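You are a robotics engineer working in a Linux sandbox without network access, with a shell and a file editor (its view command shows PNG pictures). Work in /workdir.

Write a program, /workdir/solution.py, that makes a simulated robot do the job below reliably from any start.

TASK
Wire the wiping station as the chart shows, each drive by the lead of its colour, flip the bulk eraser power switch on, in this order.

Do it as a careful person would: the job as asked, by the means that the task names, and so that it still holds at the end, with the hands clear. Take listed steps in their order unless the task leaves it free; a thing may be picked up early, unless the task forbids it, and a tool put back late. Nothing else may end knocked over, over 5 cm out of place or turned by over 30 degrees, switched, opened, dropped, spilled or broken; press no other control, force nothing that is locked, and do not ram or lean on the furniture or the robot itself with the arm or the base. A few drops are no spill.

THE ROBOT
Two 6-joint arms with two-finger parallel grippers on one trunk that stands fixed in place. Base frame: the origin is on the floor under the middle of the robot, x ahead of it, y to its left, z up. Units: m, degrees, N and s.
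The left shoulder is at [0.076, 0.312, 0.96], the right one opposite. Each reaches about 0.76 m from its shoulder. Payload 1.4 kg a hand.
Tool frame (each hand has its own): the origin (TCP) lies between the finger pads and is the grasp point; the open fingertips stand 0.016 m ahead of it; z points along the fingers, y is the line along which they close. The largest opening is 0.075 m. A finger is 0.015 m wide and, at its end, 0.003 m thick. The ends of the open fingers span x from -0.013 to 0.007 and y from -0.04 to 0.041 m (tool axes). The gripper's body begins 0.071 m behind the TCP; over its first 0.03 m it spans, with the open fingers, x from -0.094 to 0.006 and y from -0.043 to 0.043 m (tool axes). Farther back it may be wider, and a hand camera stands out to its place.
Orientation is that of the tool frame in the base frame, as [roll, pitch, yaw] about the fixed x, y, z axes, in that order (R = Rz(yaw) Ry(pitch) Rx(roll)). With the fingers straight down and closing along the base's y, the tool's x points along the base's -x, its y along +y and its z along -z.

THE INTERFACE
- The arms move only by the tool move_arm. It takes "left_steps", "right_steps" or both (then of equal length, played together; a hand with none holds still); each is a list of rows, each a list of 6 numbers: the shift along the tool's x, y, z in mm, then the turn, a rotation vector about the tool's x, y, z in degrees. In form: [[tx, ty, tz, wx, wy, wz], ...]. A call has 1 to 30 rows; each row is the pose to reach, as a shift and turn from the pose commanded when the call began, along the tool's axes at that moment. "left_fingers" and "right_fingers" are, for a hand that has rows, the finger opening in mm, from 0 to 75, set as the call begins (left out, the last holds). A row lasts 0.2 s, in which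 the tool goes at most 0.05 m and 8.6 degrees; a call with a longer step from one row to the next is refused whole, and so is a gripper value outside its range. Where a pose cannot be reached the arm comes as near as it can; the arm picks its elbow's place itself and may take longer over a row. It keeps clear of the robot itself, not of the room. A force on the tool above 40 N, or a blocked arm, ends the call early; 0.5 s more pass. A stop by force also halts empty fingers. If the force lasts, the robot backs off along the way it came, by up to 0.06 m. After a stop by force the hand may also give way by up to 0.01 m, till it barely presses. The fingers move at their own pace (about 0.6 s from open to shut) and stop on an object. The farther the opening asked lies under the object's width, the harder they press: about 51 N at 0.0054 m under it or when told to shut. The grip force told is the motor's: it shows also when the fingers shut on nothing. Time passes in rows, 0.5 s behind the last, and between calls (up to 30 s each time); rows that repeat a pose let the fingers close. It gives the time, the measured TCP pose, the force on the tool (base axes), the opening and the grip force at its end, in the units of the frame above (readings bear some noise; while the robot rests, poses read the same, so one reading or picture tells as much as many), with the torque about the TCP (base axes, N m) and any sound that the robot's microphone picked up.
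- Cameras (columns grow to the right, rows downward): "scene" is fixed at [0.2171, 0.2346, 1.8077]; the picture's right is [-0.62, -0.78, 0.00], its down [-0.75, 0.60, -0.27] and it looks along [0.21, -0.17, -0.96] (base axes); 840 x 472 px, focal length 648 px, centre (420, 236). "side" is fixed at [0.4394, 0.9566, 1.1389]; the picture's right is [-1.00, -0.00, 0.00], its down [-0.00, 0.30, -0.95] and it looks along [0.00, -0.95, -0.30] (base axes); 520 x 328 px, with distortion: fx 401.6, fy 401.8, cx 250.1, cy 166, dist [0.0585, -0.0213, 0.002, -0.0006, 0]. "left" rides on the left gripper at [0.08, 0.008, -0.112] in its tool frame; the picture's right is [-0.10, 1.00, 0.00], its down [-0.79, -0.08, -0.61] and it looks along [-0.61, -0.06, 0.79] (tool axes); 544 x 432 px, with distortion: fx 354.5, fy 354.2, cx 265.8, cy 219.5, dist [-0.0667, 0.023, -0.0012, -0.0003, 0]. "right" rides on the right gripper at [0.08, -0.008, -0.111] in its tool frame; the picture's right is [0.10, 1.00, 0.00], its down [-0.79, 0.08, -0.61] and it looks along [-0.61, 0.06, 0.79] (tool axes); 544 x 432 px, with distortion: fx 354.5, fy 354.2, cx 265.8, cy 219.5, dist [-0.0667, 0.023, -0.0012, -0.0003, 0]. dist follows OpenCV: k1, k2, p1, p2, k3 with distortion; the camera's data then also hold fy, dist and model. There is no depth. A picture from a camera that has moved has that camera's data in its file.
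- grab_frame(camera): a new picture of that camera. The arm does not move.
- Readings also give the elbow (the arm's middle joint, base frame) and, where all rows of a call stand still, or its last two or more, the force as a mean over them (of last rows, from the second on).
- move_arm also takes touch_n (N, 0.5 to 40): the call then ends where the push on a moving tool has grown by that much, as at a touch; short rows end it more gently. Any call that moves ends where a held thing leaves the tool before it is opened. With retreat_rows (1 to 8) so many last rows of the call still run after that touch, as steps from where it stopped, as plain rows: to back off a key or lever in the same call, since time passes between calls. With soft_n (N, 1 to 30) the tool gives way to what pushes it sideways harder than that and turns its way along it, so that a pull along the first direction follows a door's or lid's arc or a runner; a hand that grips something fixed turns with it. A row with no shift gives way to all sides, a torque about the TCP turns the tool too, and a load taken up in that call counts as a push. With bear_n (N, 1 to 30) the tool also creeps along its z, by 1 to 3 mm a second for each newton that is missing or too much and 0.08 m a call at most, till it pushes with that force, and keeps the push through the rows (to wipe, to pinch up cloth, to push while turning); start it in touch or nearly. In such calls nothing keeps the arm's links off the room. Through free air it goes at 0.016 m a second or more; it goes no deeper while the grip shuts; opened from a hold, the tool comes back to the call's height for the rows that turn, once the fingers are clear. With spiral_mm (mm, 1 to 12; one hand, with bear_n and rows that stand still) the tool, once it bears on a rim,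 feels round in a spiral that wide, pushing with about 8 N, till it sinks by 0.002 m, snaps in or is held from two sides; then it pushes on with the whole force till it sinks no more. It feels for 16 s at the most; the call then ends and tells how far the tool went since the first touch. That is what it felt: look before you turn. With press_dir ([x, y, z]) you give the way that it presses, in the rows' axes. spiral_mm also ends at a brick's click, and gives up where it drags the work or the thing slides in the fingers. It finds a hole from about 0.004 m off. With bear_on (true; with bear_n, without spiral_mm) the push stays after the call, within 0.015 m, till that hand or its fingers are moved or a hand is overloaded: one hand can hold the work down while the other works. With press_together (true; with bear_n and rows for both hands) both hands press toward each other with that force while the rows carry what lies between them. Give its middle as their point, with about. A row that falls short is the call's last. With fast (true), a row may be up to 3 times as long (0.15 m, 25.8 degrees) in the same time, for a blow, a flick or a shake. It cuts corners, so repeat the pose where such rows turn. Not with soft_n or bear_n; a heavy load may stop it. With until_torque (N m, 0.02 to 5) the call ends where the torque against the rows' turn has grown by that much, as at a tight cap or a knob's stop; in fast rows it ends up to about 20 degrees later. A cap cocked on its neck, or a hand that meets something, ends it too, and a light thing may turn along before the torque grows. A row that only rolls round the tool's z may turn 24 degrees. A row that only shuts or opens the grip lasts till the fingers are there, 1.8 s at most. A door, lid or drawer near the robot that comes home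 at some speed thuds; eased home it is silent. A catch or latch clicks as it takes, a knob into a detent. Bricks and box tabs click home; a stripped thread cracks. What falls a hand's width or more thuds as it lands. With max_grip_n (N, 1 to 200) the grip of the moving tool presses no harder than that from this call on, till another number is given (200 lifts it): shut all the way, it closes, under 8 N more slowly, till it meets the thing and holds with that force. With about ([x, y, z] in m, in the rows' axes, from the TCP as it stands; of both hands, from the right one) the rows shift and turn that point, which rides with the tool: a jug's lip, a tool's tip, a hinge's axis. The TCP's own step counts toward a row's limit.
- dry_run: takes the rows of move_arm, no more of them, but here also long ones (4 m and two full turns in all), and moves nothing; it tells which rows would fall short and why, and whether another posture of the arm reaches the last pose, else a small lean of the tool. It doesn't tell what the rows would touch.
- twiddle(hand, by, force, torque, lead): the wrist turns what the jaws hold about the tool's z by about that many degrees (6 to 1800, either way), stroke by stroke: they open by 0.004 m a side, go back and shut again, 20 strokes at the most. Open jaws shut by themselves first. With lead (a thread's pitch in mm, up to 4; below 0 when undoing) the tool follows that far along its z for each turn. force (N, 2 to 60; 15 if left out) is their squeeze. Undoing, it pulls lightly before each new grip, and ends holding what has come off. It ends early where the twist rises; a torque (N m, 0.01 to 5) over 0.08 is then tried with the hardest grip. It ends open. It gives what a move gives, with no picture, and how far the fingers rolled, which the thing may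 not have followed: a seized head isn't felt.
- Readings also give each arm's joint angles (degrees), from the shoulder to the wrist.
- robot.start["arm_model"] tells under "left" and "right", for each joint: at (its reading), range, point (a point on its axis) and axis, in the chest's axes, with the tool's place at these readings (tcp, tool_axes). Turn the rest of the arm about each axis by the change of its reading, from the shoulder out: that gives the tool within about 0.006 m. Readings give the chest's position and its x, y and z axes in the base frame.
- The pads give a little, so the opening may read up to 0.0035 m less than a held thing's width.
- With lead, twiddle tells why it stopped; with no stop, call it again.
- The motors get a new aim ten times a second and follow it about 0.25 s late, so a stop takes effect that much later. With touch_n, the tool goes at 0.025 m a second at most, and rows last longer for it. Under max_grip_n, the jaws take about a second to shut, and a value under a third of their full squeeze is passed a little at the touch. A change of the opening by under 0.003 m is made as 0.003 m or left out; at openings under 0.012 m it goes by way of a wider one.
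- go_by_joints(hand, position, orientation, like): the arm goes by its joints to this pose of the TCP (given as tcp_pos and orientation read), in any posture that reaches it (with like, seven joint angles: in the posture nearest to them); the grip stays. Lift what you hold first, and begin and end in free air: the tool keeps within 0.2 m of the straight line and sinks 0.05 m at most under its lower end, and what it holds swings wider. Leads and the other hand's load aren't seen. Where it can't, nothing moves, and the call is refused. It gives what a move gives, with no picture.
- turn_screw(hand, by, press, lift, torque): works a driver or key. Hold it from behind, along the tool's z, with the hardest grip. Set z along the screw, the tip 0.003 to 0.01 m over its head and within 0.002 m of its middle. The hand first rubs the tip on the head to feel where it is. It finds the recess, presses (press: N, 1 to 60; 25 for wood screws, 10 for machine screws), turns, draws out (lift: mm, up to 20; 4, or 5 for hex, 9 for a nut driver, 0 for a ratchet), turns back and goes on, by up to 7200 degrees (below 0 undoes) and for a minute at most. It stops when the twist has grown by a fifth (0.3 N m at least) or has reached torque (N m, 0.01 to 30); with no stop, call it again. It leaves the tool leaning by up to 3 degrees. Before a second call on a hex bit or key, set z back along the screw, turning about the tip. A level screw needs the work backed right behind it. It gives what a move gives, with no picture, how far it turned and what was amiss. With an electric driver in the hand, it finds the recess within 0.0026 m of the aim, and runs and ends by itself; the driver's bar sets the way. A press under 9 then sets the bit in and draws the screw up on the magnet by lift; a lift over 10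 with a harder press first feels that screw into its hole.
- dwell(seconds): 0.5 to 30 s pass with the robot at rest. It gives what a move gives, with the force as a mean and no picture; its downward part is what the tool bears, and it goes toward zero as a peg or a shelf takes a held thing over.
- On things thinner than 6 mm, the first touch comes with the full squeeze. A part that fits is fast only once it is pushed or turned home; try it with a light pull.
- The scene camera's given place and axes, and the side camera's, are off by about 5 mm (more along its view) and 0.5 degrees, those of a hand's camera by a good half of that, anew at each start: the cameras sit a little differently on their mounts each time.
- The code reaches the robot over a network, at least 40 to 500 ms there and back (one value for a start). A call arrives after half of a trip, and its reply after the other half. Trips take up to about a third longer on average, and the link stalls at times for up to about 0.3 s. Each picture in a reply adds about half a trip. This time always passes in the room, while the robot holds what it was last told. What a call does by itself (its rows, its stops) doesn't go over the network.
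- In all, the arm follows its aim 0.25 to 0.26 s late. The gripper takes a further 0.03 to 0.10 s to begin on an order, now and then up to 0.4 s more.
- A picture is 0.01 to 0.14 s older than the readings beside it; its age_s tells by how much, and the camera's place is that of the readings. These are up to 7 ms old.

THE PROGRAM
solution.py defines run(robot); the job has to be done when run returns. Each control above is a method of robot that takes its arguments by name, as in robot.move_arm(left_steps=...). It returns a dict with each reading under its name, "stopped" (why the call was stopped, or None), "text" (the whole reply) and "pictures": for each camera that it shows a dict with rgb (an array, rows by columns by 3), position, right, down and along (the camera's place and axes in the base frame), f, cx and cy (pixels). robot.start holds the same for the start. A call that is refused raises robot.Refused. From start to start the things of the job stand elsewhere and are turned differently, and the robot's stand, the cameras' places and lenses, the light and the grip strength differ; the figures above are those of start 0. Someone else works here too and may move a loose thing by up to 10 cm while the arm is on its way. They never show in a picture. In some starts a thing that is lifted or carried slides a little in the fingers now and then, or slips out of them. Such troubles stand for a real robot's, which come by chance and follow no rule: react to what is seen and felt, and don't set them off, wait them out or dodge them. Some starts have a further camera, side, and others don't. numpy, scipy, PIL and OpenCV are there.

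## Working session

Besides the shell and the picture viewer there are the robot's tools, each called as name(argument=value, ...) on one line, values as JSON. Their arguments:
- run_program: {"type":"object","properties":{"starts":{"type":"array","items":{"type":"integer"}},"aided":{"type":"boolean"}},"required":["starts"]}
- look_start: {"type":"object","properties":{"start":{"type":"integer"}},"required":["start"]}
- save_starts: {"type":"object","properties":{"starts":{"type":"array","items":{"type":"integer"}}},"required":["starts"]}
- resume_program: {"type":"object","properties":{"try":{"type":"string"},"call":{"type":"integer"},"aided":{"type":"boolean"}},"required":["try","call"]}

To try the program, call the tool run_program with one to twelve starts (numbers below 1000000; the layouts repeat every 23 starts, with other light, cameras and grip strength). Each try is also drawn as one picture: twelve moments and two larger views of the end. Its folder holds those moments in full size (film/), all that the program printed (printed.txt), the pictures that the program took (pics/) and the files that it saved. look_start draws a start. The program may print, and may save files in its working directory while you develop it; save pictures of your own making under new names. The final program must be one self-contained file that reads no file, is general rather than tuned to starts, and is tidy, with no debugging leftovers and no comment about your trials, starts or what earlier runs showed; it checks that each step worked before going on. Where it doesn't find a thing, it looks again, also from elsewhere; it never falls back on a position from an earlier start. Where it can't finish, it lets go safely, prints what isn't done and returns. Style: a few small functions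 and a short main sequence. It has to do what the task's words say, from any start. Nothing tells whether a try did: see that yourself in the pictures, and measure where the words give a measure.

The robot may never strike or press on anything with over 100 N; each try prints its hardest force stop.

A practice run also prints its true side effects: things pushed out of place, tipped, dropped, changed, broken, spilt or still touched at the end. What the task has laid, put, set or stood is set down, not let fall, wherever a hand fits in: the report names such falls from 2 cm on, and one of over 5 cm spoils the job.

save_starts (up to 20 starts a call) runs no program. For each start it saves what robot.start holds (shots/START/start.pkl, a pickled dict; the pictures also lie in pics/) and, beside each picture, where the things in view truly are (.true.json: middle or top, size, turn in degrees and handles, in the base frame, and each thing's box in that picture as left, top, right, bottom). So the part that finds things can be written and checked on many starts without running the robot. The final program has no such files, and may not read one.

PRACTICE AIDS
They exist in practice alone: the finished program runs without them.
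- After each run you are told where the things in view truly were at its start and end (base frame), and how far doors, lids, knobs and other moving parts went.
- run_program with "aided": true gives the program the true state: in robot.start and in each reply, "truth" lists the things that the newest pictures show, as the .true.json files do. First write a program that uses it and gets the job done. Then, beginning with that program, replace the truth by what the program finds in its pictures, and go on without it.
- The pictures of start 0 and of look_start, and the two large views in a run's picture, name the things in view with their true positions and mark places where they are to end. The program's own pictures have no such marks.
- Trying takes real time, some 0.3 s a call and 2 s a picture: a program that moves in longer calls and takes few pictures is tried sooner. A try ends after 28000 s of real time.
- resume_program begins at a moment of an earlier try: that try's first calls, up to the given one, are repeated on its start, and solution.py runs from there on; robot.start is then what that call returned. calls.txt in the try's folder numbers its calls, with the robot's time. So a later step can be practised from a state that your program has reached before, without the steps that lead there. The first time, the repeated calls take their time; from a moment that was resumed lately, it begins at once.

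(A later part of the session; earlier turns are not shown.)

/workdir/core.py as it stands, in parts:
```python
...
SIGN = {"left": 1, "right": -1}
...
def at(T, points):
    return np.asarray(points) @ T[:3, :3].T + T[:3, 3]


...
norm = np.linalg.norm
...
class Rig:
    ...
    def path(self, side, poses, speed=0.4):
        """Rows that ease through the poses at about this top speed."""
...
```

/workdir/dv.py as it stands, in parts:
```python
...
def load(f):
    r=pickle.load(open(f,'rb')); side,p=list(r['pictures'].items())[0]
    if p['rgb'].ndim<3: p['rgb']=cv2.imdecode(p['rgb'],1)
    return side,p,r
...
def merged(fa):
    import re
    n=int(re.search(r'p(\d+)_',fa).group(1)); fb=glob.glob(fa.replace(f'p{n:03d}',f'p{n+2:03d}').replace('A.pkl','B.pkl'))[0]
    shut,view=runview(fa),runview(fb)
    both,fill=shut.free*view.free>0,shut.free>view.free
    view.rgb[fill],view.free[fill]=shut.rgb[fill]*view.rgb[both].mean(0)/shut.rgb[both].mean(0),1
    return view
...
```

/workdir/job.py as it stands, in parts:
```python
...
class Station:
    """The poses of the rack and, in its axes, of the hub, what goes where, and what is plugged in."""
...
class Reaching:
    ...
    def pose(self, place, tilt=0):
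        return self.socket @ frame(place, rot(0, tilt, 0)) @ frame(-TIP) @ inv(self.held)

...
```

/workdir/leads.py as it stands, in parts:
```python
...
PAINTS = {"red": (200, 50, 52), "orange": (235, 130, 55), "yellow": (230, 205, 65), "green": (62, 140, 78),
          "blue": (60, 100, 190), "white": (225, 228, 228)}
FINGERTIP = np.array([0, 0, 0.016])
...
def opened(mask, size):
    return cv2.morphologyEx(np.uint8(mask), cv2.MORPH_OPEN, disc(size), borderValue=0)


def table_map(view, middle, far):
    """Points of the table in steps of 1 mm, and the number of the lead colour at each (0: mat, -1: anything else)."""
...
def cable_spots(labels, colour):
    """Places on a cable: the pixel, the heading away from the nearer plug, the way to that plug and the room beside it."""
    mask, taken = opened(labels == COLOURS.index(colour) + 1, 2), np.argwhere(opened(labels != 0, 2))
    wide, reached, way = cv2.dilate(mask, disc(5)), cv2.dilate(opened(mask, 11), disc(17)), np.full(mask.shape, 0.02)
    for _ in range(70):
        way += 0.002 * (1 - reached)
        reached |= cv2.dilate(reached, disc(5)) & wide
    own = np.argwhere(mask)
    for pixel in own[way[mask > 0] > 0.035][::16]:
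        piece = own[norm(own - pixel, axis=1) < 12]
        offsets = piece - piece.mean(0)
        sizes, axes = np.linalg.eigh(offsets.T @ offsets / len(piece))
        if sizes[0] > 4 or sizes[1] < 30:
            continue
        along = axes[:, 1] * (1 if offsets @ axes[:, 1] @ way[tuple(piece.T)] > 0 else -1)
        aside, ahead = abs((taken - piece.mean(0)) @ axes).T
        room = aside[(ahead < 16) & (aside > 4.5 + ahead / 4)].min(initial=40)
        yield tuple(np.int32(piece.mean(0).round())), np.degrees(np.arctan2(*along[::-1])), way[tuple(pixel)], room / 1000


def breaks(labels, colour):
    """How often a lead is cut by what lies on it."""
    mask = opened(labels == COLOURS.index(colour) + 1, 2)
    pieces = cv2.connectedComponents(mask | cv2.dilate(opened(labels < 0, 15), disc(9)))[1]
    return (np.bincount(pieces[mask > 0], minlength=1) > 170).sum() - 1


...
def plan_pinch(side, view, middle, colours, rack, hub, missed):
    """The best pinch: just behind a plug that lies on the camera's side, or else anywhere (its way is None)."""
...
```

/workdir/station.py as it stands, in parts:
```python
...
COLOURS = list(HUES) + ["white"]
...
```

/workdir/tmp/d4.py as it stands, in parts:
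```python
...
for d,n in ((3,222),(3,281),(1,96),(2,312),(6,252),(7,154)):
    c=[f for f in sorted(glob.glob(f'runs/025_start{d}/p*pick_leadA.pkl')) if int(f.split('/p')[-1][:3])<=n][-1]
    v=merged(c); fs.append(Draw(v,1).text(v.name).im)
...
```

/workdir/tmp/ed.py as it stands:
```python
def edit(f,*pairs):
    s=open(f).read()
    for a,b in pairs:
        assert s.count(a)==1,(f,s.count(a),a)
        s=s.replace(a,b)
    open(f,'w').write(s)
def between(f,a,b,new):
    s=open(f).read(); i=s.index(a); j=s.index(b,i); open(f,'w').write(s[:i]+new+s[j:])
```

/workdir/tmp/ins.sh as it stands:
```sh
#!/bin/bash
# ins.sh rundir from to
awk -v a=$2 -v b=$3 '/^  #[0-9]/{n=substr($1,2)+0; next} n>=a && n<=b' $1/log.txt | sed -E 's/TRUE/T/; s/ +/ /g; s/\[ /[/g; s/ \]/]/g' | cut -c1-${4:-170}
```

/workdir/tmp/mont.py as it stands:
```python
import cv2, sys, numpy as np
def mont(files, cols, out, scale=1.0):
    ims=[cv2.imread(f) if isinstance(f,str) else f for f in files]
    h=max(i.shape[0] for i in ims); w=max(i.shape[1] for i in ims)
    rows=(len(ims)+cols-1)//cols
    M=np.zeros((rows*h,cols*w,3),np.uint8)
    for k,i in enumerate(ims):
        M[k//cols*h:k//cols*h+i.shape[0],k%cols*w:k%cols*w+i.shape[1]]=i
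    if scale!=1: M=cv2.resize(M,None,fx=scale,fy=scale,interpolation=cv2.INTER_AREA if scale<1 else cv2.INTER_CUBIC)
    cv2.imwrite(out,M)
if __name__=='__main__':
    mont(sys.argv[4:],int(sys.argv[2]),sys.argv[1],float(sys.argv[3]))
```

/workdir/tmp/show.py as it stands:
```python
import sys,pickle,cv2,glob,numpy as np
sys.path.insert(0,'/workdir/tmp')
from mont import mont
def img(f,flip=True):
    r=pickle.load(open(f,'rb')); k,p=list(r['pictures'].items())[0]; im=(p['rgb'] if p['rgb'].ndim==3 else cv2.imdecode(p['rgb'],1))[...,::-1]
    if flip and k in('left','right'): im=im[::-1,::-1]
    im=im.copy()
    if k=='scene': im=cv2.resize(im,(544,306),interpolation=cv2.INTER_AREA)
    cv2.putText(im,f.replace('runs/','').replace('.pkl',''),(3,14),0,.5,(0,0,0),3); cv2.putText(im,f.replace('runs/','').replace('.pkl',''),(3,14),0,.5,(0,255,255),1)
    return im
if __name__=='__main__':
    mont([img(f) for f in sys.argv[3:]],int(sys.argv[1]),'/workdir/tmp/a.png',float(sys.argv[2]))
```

```bash
cd /workdir && bash tmp/ins.sh runs/026_start23 235 275 170; echo; bash tmp/ins.sh runs/026_start23 385 450 170; echo;  bash tmp/ins.sh runs/026_start23 480 530 170
```

```text
 hang [0.3927 0.0181 0.8868] -52 2 [0.99 1.05] 239_lspot T [0.395, 0.031, 0.894] y-43 t4
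 hang [0.4021 0.026 0.8833] -42 4 [0.93 0.91] 241_lspot T [0.392, 0.03, 0.887] y-43 t4
 cross [0.3944 0.0325 0.8911] -41 [-4. -1. 0.] 4.8
 hang [0.3974 0.0222 0.8796] -45 5 [1. 0.86] 243_lspot T [0.392, 0.029, 0.885] y-43 t4
 hang [0.3818 0.0178 0.8765] -53 4 [0.96 0.95] 245_lspot T [0.391, 0.029, 0.884] y-43 t4
 cross [0.3853 0.0341 0.8874] -41 [-4. 0. -0.] 2.4
CAUGHT 0.0 [16. 0. -10.2] 248_lclose_on [0. 0.9 -0.1] T [0.398, 0.034, 0.883] y-43 t2
 hang [0.3877 0.0184 0.8752] -50 2 [1.05 1.03] 253_lspot T [0.391, 0.03, 0.882] y-43 t4
 hang [0.4084 0.0187 0.8711] -42 3 [0.93 0.95] 255_lspot T [0.391, 0.03, 0.882] y-43 t4
 cross [0.3904 0.0347 0.884] -41 [-4. 0. -0.] 0.3
CAUGHT 0.0162 [7. 0. -1.2] 258_lclose_on [0. 0.6 -0.2] T [0.393, 0.033, 0.881] y-42 t3
CAUGHT 0.0162 [2. 0. -1.2] 262_lclose_on [-0.1 0.4 -0.] T [0.393, 0.034, 0.881] y-42 t3
 hang [0.3925 0.0457 0.8807] 42 5 [1.14 0.91] 267_rspot T [0.396, 0.031, 0.89] y36 t10
 hang [0.4051 0.0313 0.8844] 52 10 [1. 0.89] 269_rspot T [0.396, 0.031, 0.89] y36 t10
 cross [0.3978 0.0237 0.8905] 33 [10. 0. 0.] 2.0
CAUGHT 0.0162 [3. 0. -1.8] 272_rclose_on [0.1 0.5 -0.2] T [0.399, 0.027, 0.889] y34 t9
CHECK both 272 540.5
 blue drive 275_renter q 0.88 [594.5 46.1 845.6] [0.3 0.1 -1.2] miss [-50.1 -9.2 20.2] [-1.9 2.1 -0.1] T [0.542, 0.021, 0.884] y1 t3

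 hang [0.3935 0.042 0.8734] 51 9 [1.14 1.04] 386_rspot T [0.396, 0.03, 0.883] y43 t20
 hang [0.4044 0.0354 0.8708] 39 18 [0.97 0.97] 388_rspot T [0.393, 0.032, 0.879] y43 t19
 cross [0.3965 0.0275 0.8796] 43 [-18. -1. 0.] 4.2
 hang [0.3985 0.037 0.8703] 42 19 [0.92 0.96] 390_rspot T [0.392, 0.032, 0.878] y43 t19
 hang [0.3805 0.0393 0.87] 50 8 [1.12 1.01] 392_rspot T [0.392, 0.032, 0.878] y43 t19
 cross [0.3857 0.0224 0.8811] 41 [-18. -1. 0.] 0.5
CAUGHT 0.0157 [10. 0. -1.5] 395_rclose_on [0. 0.3 -0.2] T [0.393, 0.03, 0.878] y43 t20
CAUGHT 0.0162 [1. 0. -0.9] 399_rclose_on [0.1 0.3 -0.1] T [0.392, 0.031, 0.877] y42 t20
 hang [0.4636 -0.0443 0.8587] -18 4 [0.92 1.03] 404_lspot T [0.458, 0.022, 0.888] y-1 t48
 hang [0.4717 0.0197 0.884] -43 34 [0.96 0.85] 406_lspot T [0.458, 0.022, 0.888] y-1 t48
 cross [0.4558 0.0305 0.8916] 14 [45. -10. -4.] 1.0
 present [0. 0. -45.] [-0.0608 -0.0005 -0.0166]
 hang [0.3987 0.0243 0.8579] -39 48 [0.92 0.85] 410_lspot T [0.395, 0.03, 0.862] y-44 t49
 hang [0.3796 0.0002 0.8428] -106 21 [0.9 0.96] 412_lspot T [0.395, 0.03, 0.862] y-44 t49
 cross [0.3869 0.0363 0.8661] -39 [48. -2. -1.] 2.4
CAUGHT 0.0 [14. 0. -7.5] 415_lclose_on [0.3 0.2 0.2] T [0.4, 0.036, 0.863] y-41 t51
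 hang [0.3872 -0.0035 0.84] -116 21 [0.93 0.97] 420_lspot T [0.394, 0.031, 0.862] y-43 t49
 hang [0.404 0.0267 0.8558] -48 46 [0.89 0.83] 422_lspot T [0.394, 0.031, 0.862] y-43 t49
 cross [0.3937 0.0355 0.8639] -38 [48. -2. -1.] 0.5
CAUGHT 0.0 [-1. 0. -4.5] 425_lclose_on [0.1 0.2 -0.1] T [0.427, 0.012, 0.868] y-43 t54
 hang [0.3863 -0.0058 0.842] -102 22 [0.88 0.92] 430_lspot T [0.393, 0.027, 0.862] y-44 t49
 hang [0.4011 0.0207 0.856] -57 47 [0.87 0.88] 432_lspot T [0.393, 0.027, 0.862] y-44 t49
 cross [0.3924 0.0295 0.8619] -40 [48. -1. -1.] 1.1
CAUGHT 0.0162 [6. 0. -0.6] 435_lclose_on [0.1 0.4 0.2] T [0.394, 0.027, 0.862] y-41 t35
CAUGHT 0.0162 [-5. 0. 0.6] 439_lclose_on [0.1 0.4 0.2] T [0.393, 0.03, 0.862] y-41 t36
CHECK both 439 896.3
 green drive 442_lenter q 0.88 [594.5 45.1 845.3] [-0.2 -0. -0.6] miss [-51.6 7.9 23.6] [1.2 2.4 0.7] T [0.537, 0.078, 0.89] y-1 t6
 green drive 444_lenter q 0.83 [592.3 46.9 842.7] [0.2 0.5 -0.6] miss [2.9 1.5 20.5] [-0.3 -0.1 0.7] T [0.589, 0.073, 0.885] y-1 t4
 held [-4. 0. -1.7] 0.0162
 green drive 446_lland q 0.77 [590. 45.8 840.6] [0.3 0.8 -0.7] miss [6.5 1.3 0.5] [0.2 0.1 -0.1] T [0.596, 0.073, 0.866] y-1 t4
 green drive 448_lland q 0.79 [590.2 46.2 840.7] [0.3 0.9 -0.7] miss [6.4 0.6 -0.1] [0. 0.1 -0.] T [0.596, 0.073, 0.866] y-1 t4
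 green drive 450_ldraw_back q 0.84 [590.1 45.6 840.5] [0.3 0.8 -0.8] miss [0.7 -0. -3.7] [-0.4 -0.6 0.9] T [0.59, 0.072, 0.862] y0 t4

 hang [0.3898 0.0466 0.8846] 52 2 [1.03 1.03] 482_rspot T [0.394, 0.03, 0.895] y42 t4
 hang [0.3984 0.0285 0.8857] 43 5 [1.22 1.1] 484_rspot T [0.392, 0.032, 0.888] y42 t4
 cross [0.3946 0.0252 0.8922] 41 [4. -1. -0.] 6.0
 hang [0.3924 0.0311 0.8826] 46 5 [1.2 1.09] 486_rspot T [0.391, 0.032, 0.886] y42 t4
 hang [0.375 0.0587 0.8664] 60 2 [1.02 1.08] 488_rspot T [0.391, 0.033, 0.885] y42 t4
 cross [0.386 0.0236 0.8876] 41 [5. 0. 0.] 1.7
CAUGHT 0.0154 [11. 0. -1.8] 491_rclose_on [-0. 0.5 -0.1] T [0.391, 0.032, 0.883] y43 t4
CAUGHT 0.0162 [-1. 0. -1.5] 495_rclose_on [0.2 0.3 -0.1] T [0.391, 0.031, 0.883] y42 t4
 hang [0.3927 -0.0034 0.8715] -9 1 [1.09 1.28] 500_lspot T [0.397, 0.018, 0.884] y-12 t9
 hang [0.4054 0.0151 0.8801] -10 8 [1.12 1.27] 502_lspot T [0.397, 0.018, 0.884] y-12 t9
 cross [0.3966 0.0237 0.8853] -9 [-10. -1. 0.] 1.7
 present [0. 0. -35.] [-0.0016 0.0063 -0.0103]
 hang [0.3997 0.0249 0.8574] -47 9 [1.03 1.22] 506_lspot T [0.395, 0.031, 0.862] y-49 t8
 hang [0.386 0.0189 0.8547] -57 7 [1.09 1.22] 508_lspot T [0.396, 0.03, 0.862] y-49 t8
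 cross [0.3893 0.035 0.8654] -44 [-9. 2. -0.] 0.9
CAUGHT 0.0 [14. 0. -5.1] 511_lclose_on [0.1 0.5 -0.1] T [0.396, 0.029, 0.862] y-49 t9
 hang [0.3925 0.0165 0.8532] -57 6 [1.04 1.25] 516_lspot T [0.396, 0.029, 0.862] y-49 t9
 hang [0.4056 0.0267 0.8572] -47 9 [1.04 1.26] 518_lspot T [0.396, 0.029, 0.862] y-49 t8
 cross [0.3958 0.0355 0.8645] -43 [-9. 0. -0.] 0.5
CAUGHT 0.016 [5. 0. -6.6] 521_lclose_on [-0.1 0.3 -0.1] T [0.398, 0.032, 0.861] y-44 t10
CAUGHT 0.0162 [3. 0. -0.] 525_lclose_on [-0. 0.1 0.2] T [0.4, 0.033, 0.861] y-41 t8
CHECK both 525 1076.3
 red drive 528_lenter q 0.88 [594.8 45.6 844.7] [-0.2 -0.4 -0.6] miss [-53.8 3.2 19.] [0.6 3.8 -0.1] T [0.541, 0.161, 0.884] y0 t4
 red drive 530_lenter q 0.90 [592.4 47.7 841.] [0.3 0.4 -0.4] miss [-1.7 -1.8 15.] [-0.4 0.5 0.2] T [0.589, 0.158, 0.878] y1 t1
 held [1. 0. -2.3] 0.0162
```

```bash
cd /workdir && ls runs/026_start21 | awk '$0>="p303" && $0<"p372"' | tr '\n' ' '; grep -n '^plan\|touch\|pinched' runs/026_start21/log.txt | tail -9 | cut -c1-200; cd runs/026_start21; python3 ../../tmp/show.py 4 0.7 $(ls p* -d | awk '$0>="p303" && $0<"p372"' | grep 'pick_leadB\|pinch\|srun\|spot' | head -12)
```

```text
p304_srun.pkl p306_lpick_leadA.pkl p308_lpick_leadB.pkl p310_lpinch.pkl p320_rspot.pkl p322_rspot.pkl p325_rclose_on.pkl p330_lspot.pkl p332_lspot.pkl p335_lclose_on.pkl p338_lenter.pkl p340_lenter.pkl p342_lland.pkl p344_ldraw_back.pkl p350_renter.pkl p352_renter.pkl p354_rland.pkl p356_rdraw_back.pkl p360_srun.pkl p362_lpick_leadA.pkl p364_lpick_leadB.pkl p367_rpick_leadA.pkl p369_rpick_leadB.pkl p371_rpinch.pkl 270:  pinched 0.0016
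340:plan left green [0.507  0.351  0.7552] 0.09000000000000005 0.04 [ 2.7 86.8  0. ]
343:  #312 move t=637.4 (4003s) l:[0.5087, 0.3609, 0.7545] w=0.0359 F=[-1.9, 2.1, 9.5] touch_table  
344:  touch 0.7382 off [ 0.0041  0.0033 -0.    ] 36.0
347:  pinched 0.0028
407:plan right red [ 0.3965 -0.1015  0.755 ] 0.07200000000000004 0.032 [ 2.8 -5.7 30. ]
410:  #373 move t=759.6 (4937s) r:[0.3985, -0.0848, 0.7556] w=0.0359 F=[-5.8, -3.5, 17.0] touch_table  
411:  touch 0.7373 off [ 0.003  -0.0006  0.0017] 36.0
414:  pinched 0.0016
```

View /workdir/tmp/a.png

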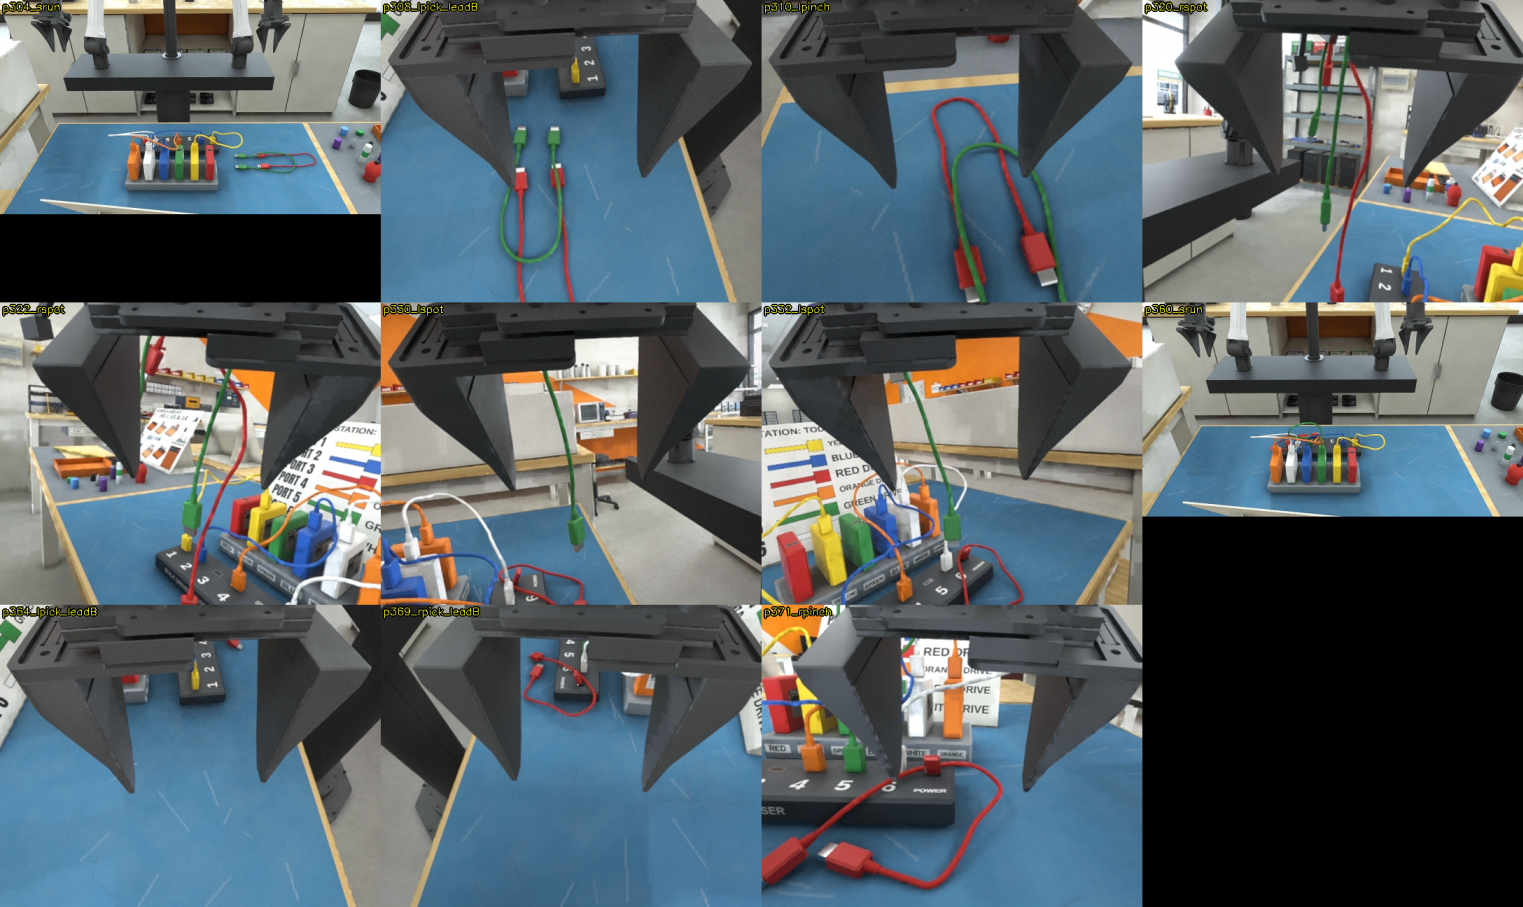

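```bash
cd /workdir && grep -h pinched runs/02[456]_start*/log.txt | awk '{print $2}' | sort -n | uniq -c | tr '\n' ';'; grep -H 'pinched 0.00[3-9]\|pinched 0.002[5-9]\|pinched 0.01' runs/02[456]_start*/log.txt; ls tmp/*.py | tr '\n' ' '; grep -l plan_pinch tmp/*.py
```

```text
      8 0.0;      1 0.0006;      1 0.0008;      4 0.0012;      3 0.0014;      3 0.0015;     14 0.0016;     16 0.0017;     19 0.0018;     16 0.0019;     39 0.002;     38 0.0021;      9 0.0022;      2 0.0023;      2 0.0024;      1 0.0028;runs/026_start21/log.txt:  pinched 0.0028
tmp/c1.py tmp/c2.py tmp/c3.py tmp/c4.py tmp/c5.py tmp/c6.py tmp/c7.py tmp/cal1.py tmp/cal2.py tmp/cal3.py tmp/cl.py tmp/d1.py tmp/d10.py tmp/d11.py tmp/d2.py tmp/d3.py tmp/d4.py tmp/d5.py tmp/d6.py tmp/d7.py tmp/d8.py tmp/d9.py tmp/dims.py tmp/ed.py tmp/f1.py tmp/fake.py tmp/g1.py tmp/g2.py tmp/g3.py tmp/g4.py tmp/h1.py tmp/h2.py tmp/h3.py tmp/h4.py tmp/h5.py tmp/h6.py tmp/hz.py tmp/i1.py tmp/i2.py tmp/i3.py tmp/i4.py tmp/i5.py tmp/i6.py tmp/i7.py tmp/j1.py tmp/job_020.py tmp/k1.py tmp/k2.py tmp/l1.py tmp/l2.py tmp/l3.py tmp/l4.py tmp/m1.py tmp/mont.py tmp/p1.py tmp/p2.py tmp/p3.py tmp/q.py tmp/q1.py tmp/r1.py tmp/r2.py tmp/r3.py tmp/rect.py tmp/s1.py tmp/s2.py tmp/s3.py tmp/s4.py tmp/s5.py tmp/short.py tmp/show.py tmp/sum.py tmp/sw1.py tmp/sw2.py tmp/t.py tmp/t1.py tmp/t2.py tmp/zoom.py tmp/job_020.py
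tmp/l3.py
tmp/l4.py
```

```bash
cd /workdir && cp leads.py old/leads_026.py && python3 - <<'E'
import sys; sys.path.insert(0,'tmp')
from ed import *
edit('leads.py',
("""    mask, taken = opened(labels == COLOURS.index(colour) + 1, 2), np.argwhere(opened(labels != 0, 2))
""","""    number = COLOURS.index(colour) + 1
    mask, taken = opened(labels == number, 2), np.argwhere(opened(labels != 0, 2))
    foreign = sum(opened(labels == k + 1, 3) for k in range(6) if k + 1 != number)[tuple(taken.T)] > 0
"""),
("room = aside[(ahead < 16) & (aside > 4.5 + ahead / 4)].min(initial=40)","room = aside[(ahead < 16) & (foreign | (aside > 4.5 + ahead / 4))].min(initial=40)"))
E
cat > tmp/l5.py <<'E'
import sys,re; sys.path.insert(0,'/workdir'); sys.path.insert(0,'/workdir/old')
from dv import *
from job import *
import leads_026 as O, leads as N
ims=[]
for d in sys.argv[1:]:
    for fa in sorted(glob.glob(d+'/p*pick_leadA.pkl')):
        n=int(re.search(r'/p(\d+)_',fa)[1]); c=[f for f in sorted(glob.glob(d+'/c*.pkl')) if int(re.search(r'/c(\d+)_',f)[1])<n][-1]
        st=Station(); st.__dict__.update(pickle.load(open(c,'rb'))[1][0]); v=merged(fa); s=SIGN[v.side]
        cols=[k for k in st.ports if (k,'drive') not in st.seated]; mid=[.52,.04+.23*s,st.table+.003]
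        a=O.plan_pinch(v.side,v,mid,cols,st.rack,st.rack@st.hub,[]); b=N.plan_pinch(v.side,v,mid,cols,st.rack,st.rack@st.hub,[])
        if a is None and b is None: continue
        same=a.colour==b.colour and norm(a.pose-b.pose)<1e-6
        if not same or b.room<.02:
            print(v.name,*[(p.colour,p.pose[:2,3],p.way and round(p.way,3),round(p.room,3)) for p in (a,b)],round(N.plan_pinch.dbg[0],1))
            im=np.uint8(N.table_map.dbg.clip(0,255))[...,::-1].copy()
            for p,col in((a,(0,0,0)),(b,(255,0,255))):
                u=(at(p.pose,FINGERTIP)-mid)[:2]*1000+250; cv2.circle(im,(int(u[1]),int(u[0])),9,col,2)
            im=im[::-1,::-1][40:460,40:460].copy(); cv2.putText(im,v.name,(3,14),0,.5,(0,255,255),1); ims.append(im)
mont(ims[:15],5,'tmp/a.png',.72)
E
time python3 tmp/l5.py runs/026_start*
```

```text
Traceback (most recent call last):
  File "/workdir/tmp/l5.py", line 11, in <module>
    a=O.plan_pinch(v.side,v,mid,cols,st.rack,st.rack@st.hub,[]); b=N.plan_pinch(v.side,v,mid,cols,st.rack,st.rack@st.hub,[])
                                                                   ~~~~~~~~~~~~^^^^^^^^^^^^^^^^^^^^^^^^^^^^^^^^^^^^^^^^^^^^^
TypeError: plan_pinch() takes 6 positional arguments but 7 were given

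real	0m2.539s
user	0m2.258s
sys	0m0.429s
```

View /workdir/tmp/a.png

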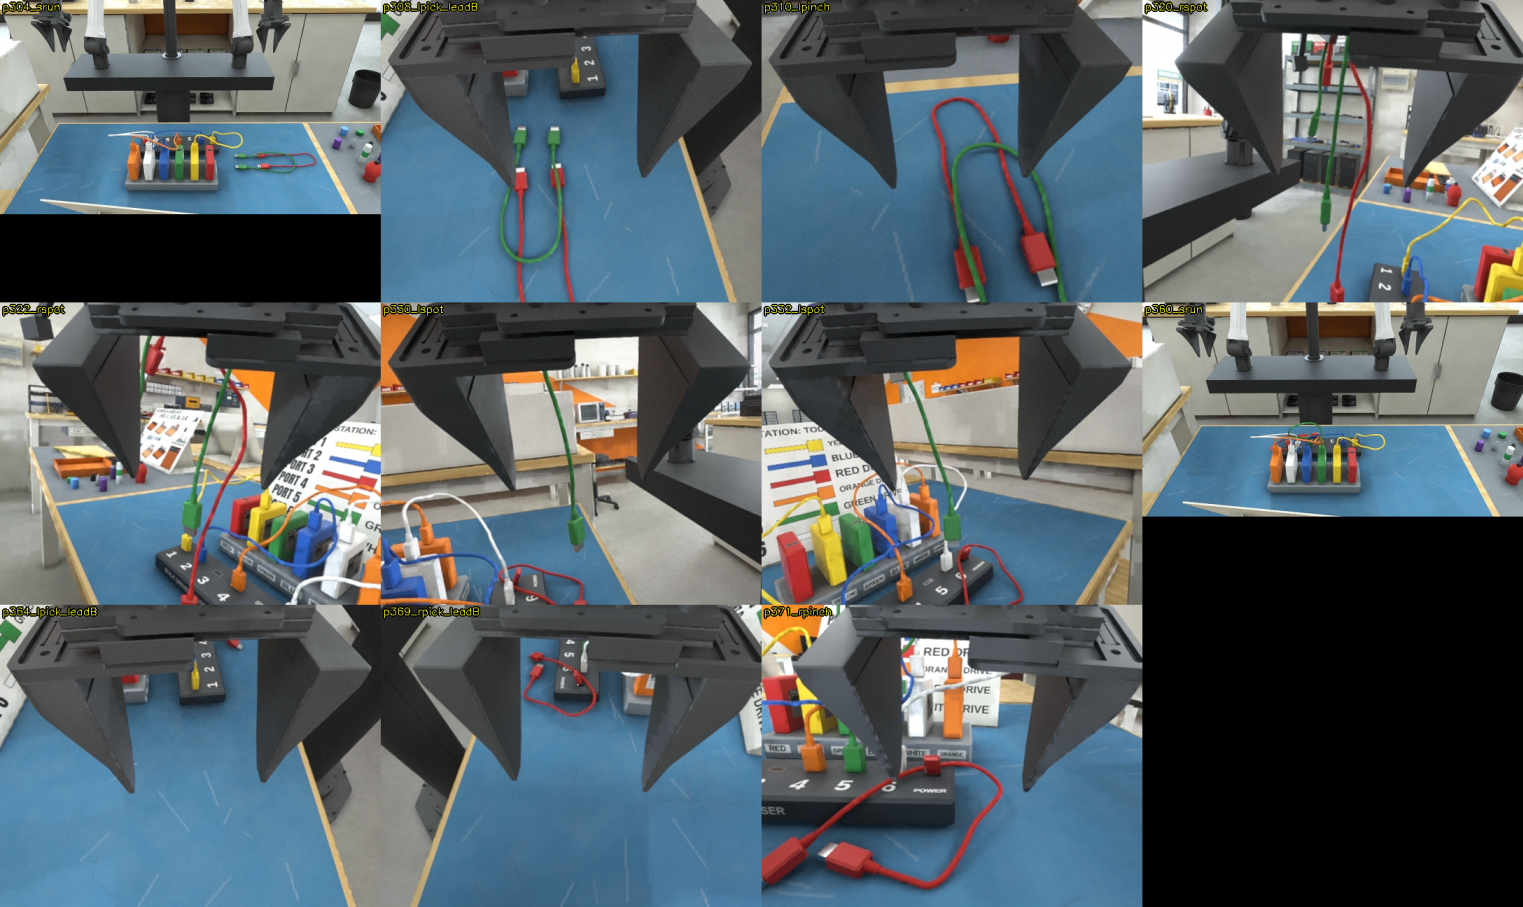

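```bash
cd /workdir && sed -i "s#sys.path.insert(0,'/workdir/old')#sys.path.append('/workdir/old')#" tmp/l5.py && time python3 tmp/l5.py runs/026_start*
```

```text
026_23/p029_rpick_leadB ('orange', array([ 0.452, -0.212]), np.float64(0.05), np.float64(0.023)) ('white', array([ 0.374, -0.252]), np.float64(0.08), np.float64(0.04)) 6.9
026_23/p118_rpick_leadB ('orange', array([ 0.506, -0.268]), np.float64(0.094), np.float64(0.008)) ('orange', array([ 0.506, -0.271]), np.float64(0.098), np.float64(0.008)) 9.1
026_23/p135_rpick_leadB ('orange', array([ 0.505, -0.272]), np.float64(0.1), np.float64(0.01)) ('orange', array([ 0.505, -0.272]), np.float64(0.1), np.float64(0.01)) 8.1
026_23/p149_rpick_leadB ('orange', array([ 0.508, -0.272]), np.float64(0.1), np.float64(0.014)) ('orange', array([ 0.508, -0.272]), np.float64(0.1), np.float64(0.014)) 5.8
026_32/p422_rpick_leadB ('white', array([ 0.346, -0.221]), np.float64(0.07), np.float64(0.02)) ('white', array([ 0.346, -0.221]), np.float64(0.07), np.float64(0.02)) 6.9
real	1m39.997s
user	1m29.602s
sys	0m11.458s
```

```bash
cd /workdir && cat > tmp/l6.py <<'E'
import sys,re; sys.path.insert(0,'/workdir')
from dv import *
from job import *
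import leads as N
ims=[]
for fa in sys.argv[1:]:
    d=fa.rsplit('/',1)[0]
    n=int(re.search(r'/p(\d+)_',fa)[1]); c=[f for f in sorted(glob.glob(d+'/c*.pkl')) if int(re.search(r'/c(\d+)_',f)[1])<n][-1]
    st=Station(); st.__dict__.update(pickle.load(open(c,'rb'))[1][0]); v=merged(fa); s=SIGN[v.side]
    cols=[k for k in st.ports if (k,'drive') not in st.seated]; mid=[.52,.04+.23*s,st.table+.003]
    b=N.plan_pinch(v.side,v,mid,cols,st.rack,st.rack@st.hub,[]); L=N.plan_pinch.dbg[3]
    print(v.name,b.colour,b.pose[:3,3],b.way,b.room,N.plan_pinch.dbg[:3],{k:breaks(L,k) for k in cols})
    im=np.uint8(N.table_map.dbg.clip(0,255))[...,::-1].copy(); pal=np.uint8([(80,60,40)]+[PAINTS[k][::-1] for k in COLOURS]+[(0,0,0)]); lab=pal[L]
    u=((at(b.pose,FINGERTIP)-mid)[:2]*1000+250).astype(int)
    for I in (im,lab):
        cv2.circle(I,(int(u[1]),int(u[0])),9,(255,0,255),1); ims.append(cv2.resize(cv2.getRectSubPix(I,(240,200),(float(u[1]),float(u[0])))[::-1,::-1],None,fx=2,fy=2,interpolation=cv2.INTER_NEAREST))
mont(ims,2,'tmp/a.png',1)
E
python3 tmp/l6.py runs/026_start21/p306_lpick_leadA.pkl runs/026_start23/p116_rpick_leadA.pkl runs/026_start23/p1{18,49}_rpick_leadA.pkl 2>&1 | tail -5; ls runs/026_start23 | grep pick_leadA | tr '\n' ' '
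```

```text
                                                                         ~~~~~~^^^^
  File "/workdir/dv.py", line 72, in merged
    n=int(re.search(r'p(\d+)_',fa).group(1)); fb=glob.glob(fa.replace(f'p{n:03d}',f'p{n+2:03d}').replace('A.pkl','B.pkl'))[0]
                                                 ~~~~~~~~~~~~~~~~~~~~~~~~~~~~~~~~~~~~~~~~~~~~~~~~~~~~~~~~~~~~~~~~~~~~~~~~~^^^
IndexError: list index out of range
p027_rpick_leadA.pkl p116_rpick_leadA.pkl p133_rpick_leadA.pkl p147_rpick_leadA.pkl p225_rpick_leadA.pkl p299_rpick_leadA.pkl p304_lpick_leadA.pkl p372_lpick_leadA.pkl p468_lpick_leadA.pkl 
```

```bash
cd /workdir && python3 tmp/l6.py runs/026_start21/p306_lpick_leadA.pkl runs/026_start23/p116_rpick_leadA.pkl runs/026_start32/p420_rpick_leadA.pkl 2>&1 | tail -5
```

```text
026_21/p308_lpick_leadB green [0.508  0.35   0.7552] 0.09000000000000005 0.04 (np.float64(2.740000000000001), np.float64(87.3828289308803), 0) {'red': np.int64(2), 'green': np.int64(0)}
026_23/p118_rpick_leadB orange [ 0.506  -0.271   0.7567] 0.09800000000000006 0.00750811755270297 (np.float64(9.135941223648517), np.float64(-96.38735675518187), 0) {'yellow': np.int64(-1), 'blue': np.int64(2), 'red': np.int64(-1), 'orange': np.int64(0), 'green': np.int64(-1)}
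026_32/p422_rpick_leadB white [ 0.346  -0.221   0.7572] 0.07000000000000003 0.019964840846501335 (np.float64(6.947579576749332), np.float64(-90.92805089551587), 0) {'white': np.int64(1)}
```

View /workdir/tmp/a.png

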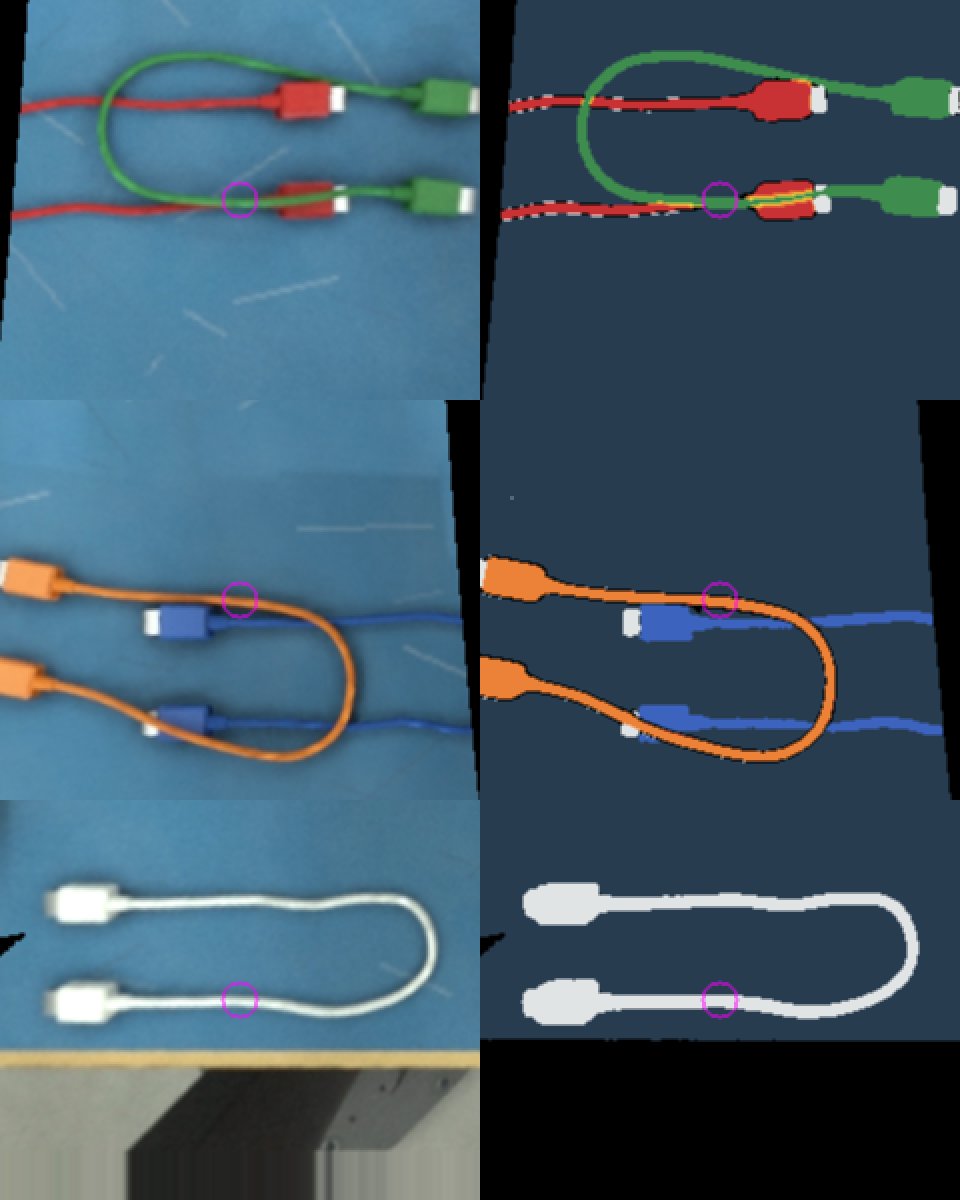

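```bash
cd /workdir && python3 - <<'E'
import sys; sys.path.insert(0,'tmp')
from ed import *
edit('leads.py',
("room = aside[(ahead < 16) & (foreign | (aside > 4.5 + ahead / 4))].min(initial=40)",
 "room = aside[(ahead < 16) & (aside > 4.5 + ahead / 4) | foreign & (ahead < 28) & (aside < 7)].min(initial=40)"))
E
time python3 tmp/l5.py runs/026_start{19,21,23,31,36,20} runs/025_start{1,2,3,5,10,12}
```

```text
026_21/p308_lpick_leadB ('green', array([0.508, 0.35 ]), np.float64(0.09), np.float64(0.04)) ('green', array([0.5787, 0.3523]), np.float64(0.1), np.float64(0.007)) 10.2
026_23/p029_rpick_leadB ('orange', array([ 0.452, -0.212]), np.float64(0.05), np.float64(0.023)) ('white', array([ 0.374, -0.252]), np.float64(0.08), np.float64(0.04)) 6.9
026_23/p118_rpick_leadB ('orange', array([ 0.506, -0.268]), np.float64(0.094), np.float64(0.008)) ('orange', array([ 0.506, -0.268]), np.float64(0.094), np.float64(0.005)) 10.4
026_23/p135_rpick_leadB ('orange', array([ 0.505, -0.272]), np.float64(0.1), np.float64(0.01)) ('orange', array([ 0.505, -0.272]), np.float64(0.1), np.float64(0.01)) 8.1
026_23/p149_rpick_leadB ('orange', array([ 0.508, -0.272]), np.float64(0.1), np.float64(0.014)) ('orange', array([ 0.508, -0.272]), np.float64(0.1), np.float64(0.014)) 5.8
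025_5/p469_lpick_leadB ('blue', array([0.444, 0.352]), np.float64(0.096), np.float64(0.012)) ('blue', array([0.548, 0.319]), np.float64(0.104), np.float64(0.008)) 9.1
real	2m9.173s
user	1m54.854s
sys	0m14.987s
```

View /workdir/tmp/a.png

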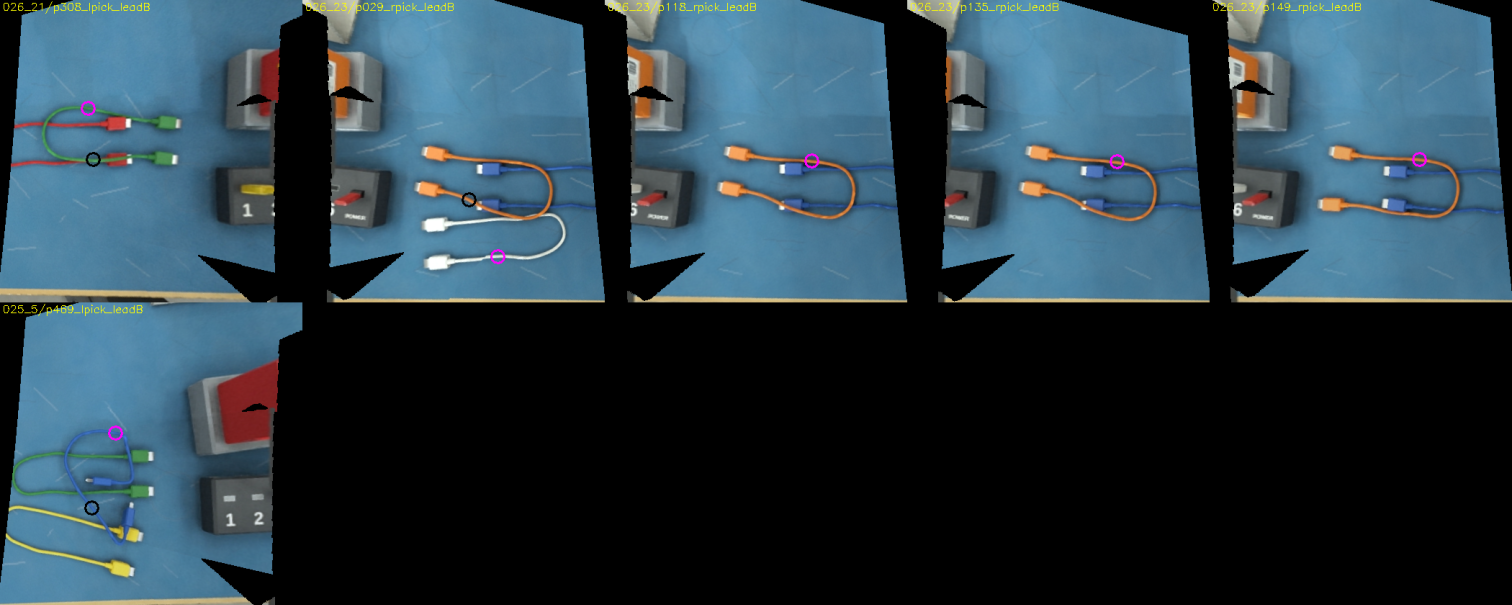

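```bash
cd /workdir && awk '/^  #[0-9]/{n=substr($1,2)+0} n>=116 && n<=160' runs/026_start23/log.txt | cut -c1-150 | grep -v pick_lead; python3 tmp/show.py 3 0.9 runs/026_start23/p1[2-5]?_rpinch.pkl
```

```text
plan right orange [ 0.507  -0.267   0.7567] 0.09400000000000006 0.008 [  9.  -96.3   0. ]
  #119 move t=209.2 (1163s) r:[0.5079, -0.2644, 0.8133] w=0.0748 F=[1.4, 0.9, 1.3] pinch  
  #121 move t=212.5 (1172s) r:[0.5107, -0.2624, 0.7719] w=0.014 F=[1.1, 0.2, -0.7] pinch  
  #122 move t=214.3 (1181s) r:[0.5188, -0.2623, 0.7569] w=0.0143 F=[-1.6, -0.7, 10.5] touch_table  
  touch 0.7418 off [-0.0008 -0.0061 -0.0001] 14.0
  #123 move t=215.3 (1188s) r:[0.5147, -0.2636, 0.7597] w=0.014 F=[0.3, 0.5, -2.4] pinch  
  #124 move t=218.3 (1203s) r:[0.5057, -0.2627, 0.7721] w=0.014 F=[1.0, 1.3, -0.9] pinch  
  #125 move t=220.1 (1211s) r:[0.5136, -0.2621, 0.7567] w=0.0143 F=[-1.5, -1.5, 10.2] touch_table  
  touch 0.7416 off [-0.0003 -0.0008 -0.    ] 14.0
  #126 move t=221.4 (1220s) r:[0.5093, -0.2613, 0.7563] w=0.0 F=[-2.1, -1.3, 12.4] pinch  
  #127 move t=222.8 (1229s) r:[0.5106, -0.2618, 0.8003] w=0.0 F=[1.1, -0.1, -1.6] pinch  
  pinched 0.0
  #128 move t=223.6 (1231s) r:[0.516, -0.2623, 0.7771] w=0.0 F=[0.0, -0.3, 0.7] pinch  
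  #129 move t=224.6 (1234s) r:[0.5172, -0.2623, 0.7742] w=0.014 F=[-1.5, -0.9, 1.2] pinch  
  #130 move t=225.8 (1237s) r:[0.5122, -0.2906, 0.8586] w=0.014 F=[0.0, -0.2, -0.4] pinch  
plan right orange [ 0.43   -0.268   0.7567] 0.10400000000000006 0.008 [   8.4 -104.5    0. ]
  #136 move t=237.9 (1270s) r:[0.4282, -0.2688, 0.811] w=0.075 F=[0.4, 0.6, 1.3] pinch  
  #138 move t=241.2 (1280s) r:[0.4353, -0.2661, 0.7745] w=0.0137 F=[-0.5, 0.5, -0.7] pinch  
  #139 move t=242.8 (1289s) r:[0.441, -0.2665, 0.7568] w=0.014 F=[-3.3, -0.7, 10.5] touch_table  
  touch 0.7415 off [-0.     -0.0023  0.    ] 14.0
  #140 move t=244.1 (1302s) r:[0.4435, -0.2655, 0.7564] w=0.0 F=[-4.3, -1.5, 13.4] pinch  
  #141 move t=245.5 (1313s) r:[0.4381, -0.2655, 0.804] w=0.0 F=[0.1, 0.3, -2.2] pinch  
  pinched 0.0
  #142 move t=246.3 (1315s) r:[0.4371, -0.2663, 0.7729] w=0.0 F=[-0.7, 0.0, 0.5] pinch  
  #143 move t=247.4 (1318s) r:[0.441, -0.2662, 0.7719] w=0.014 F=[-1.2, 0.4, 2.2] pinch  
  #144 move t=248.6 (1321s) r:[0.4357, -0.2879, 0.8595] w=0.014 F=[0.1, 0.7, -2.4] pinch  
plan right orange [ 0.51   -0.241   0.7567] 0.06800000000000003 0.008 [  8.6 -92.5   0. ]
  #150 move t=260.9 (1355s) r:[0.5127, -0.2384, 0.8133] w=0.075 F=[0.3, 0.7, 1.1] pinch  
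  #152 move t=264.1 (1365s) r:[0.5104, -0.2362, 0.7705] w=0.0146 F=[-1.2, -0.1, -1.5] pinch  
  #153 move t=265.9 (1370s) r:[0.5173, -0.2361, 0.7535] w=0.0146 F=[-2.3, -1.3, 10.0] touch_table  
  touch 0.7384 off [-0.0006 -0.0025 -0.    ] 14.0
  #154 move t=267.2 (1381s) r:[0.5114, -0.236, 0.7531] w=0.002 F=[-4.5, -0.8, 10.9] pinch  
  #155 move t=268.6 (1394s) r:[0.5132, -0.2358, 0.7961] w=0.002 F=[0.1, 0.6, -2.2] pinch  
  pinched 0.002
  #156 move t=270.1 (1403s) r:[0.5139, -0.2928, 0.855] w=0.0022 F=[0.6, -0.5, -1.6] pinch  
  #157 move t=271.7 (1414s) r:[0.4585, -0.2908, 0.9461] w=0.0022 F=[5.8, 0.6, 0.8] hand_over  
  #158 move t=275.7 (1439s) l:[0.3608, 0.1326, 0.9741] w=0.0322 F=[-0.1, 0.9, 1.9] r:[0.3594, -0.0065, 1.1183] w=0.002 F=[-0.5, -0.9, 0.7] hand_over  
  #159 move t=276.9 (1446s) l:[0.4119, 0.1324, 0.9686] w=0.0745 F=[-4.6, -0.3, -1.4] spot  
  #160 dwel t=280.5 (1467s) spot  
  hang [ 0.388  -0.0289  0.8521] -64 4 [0.81 1.02] 161_lspot 
```

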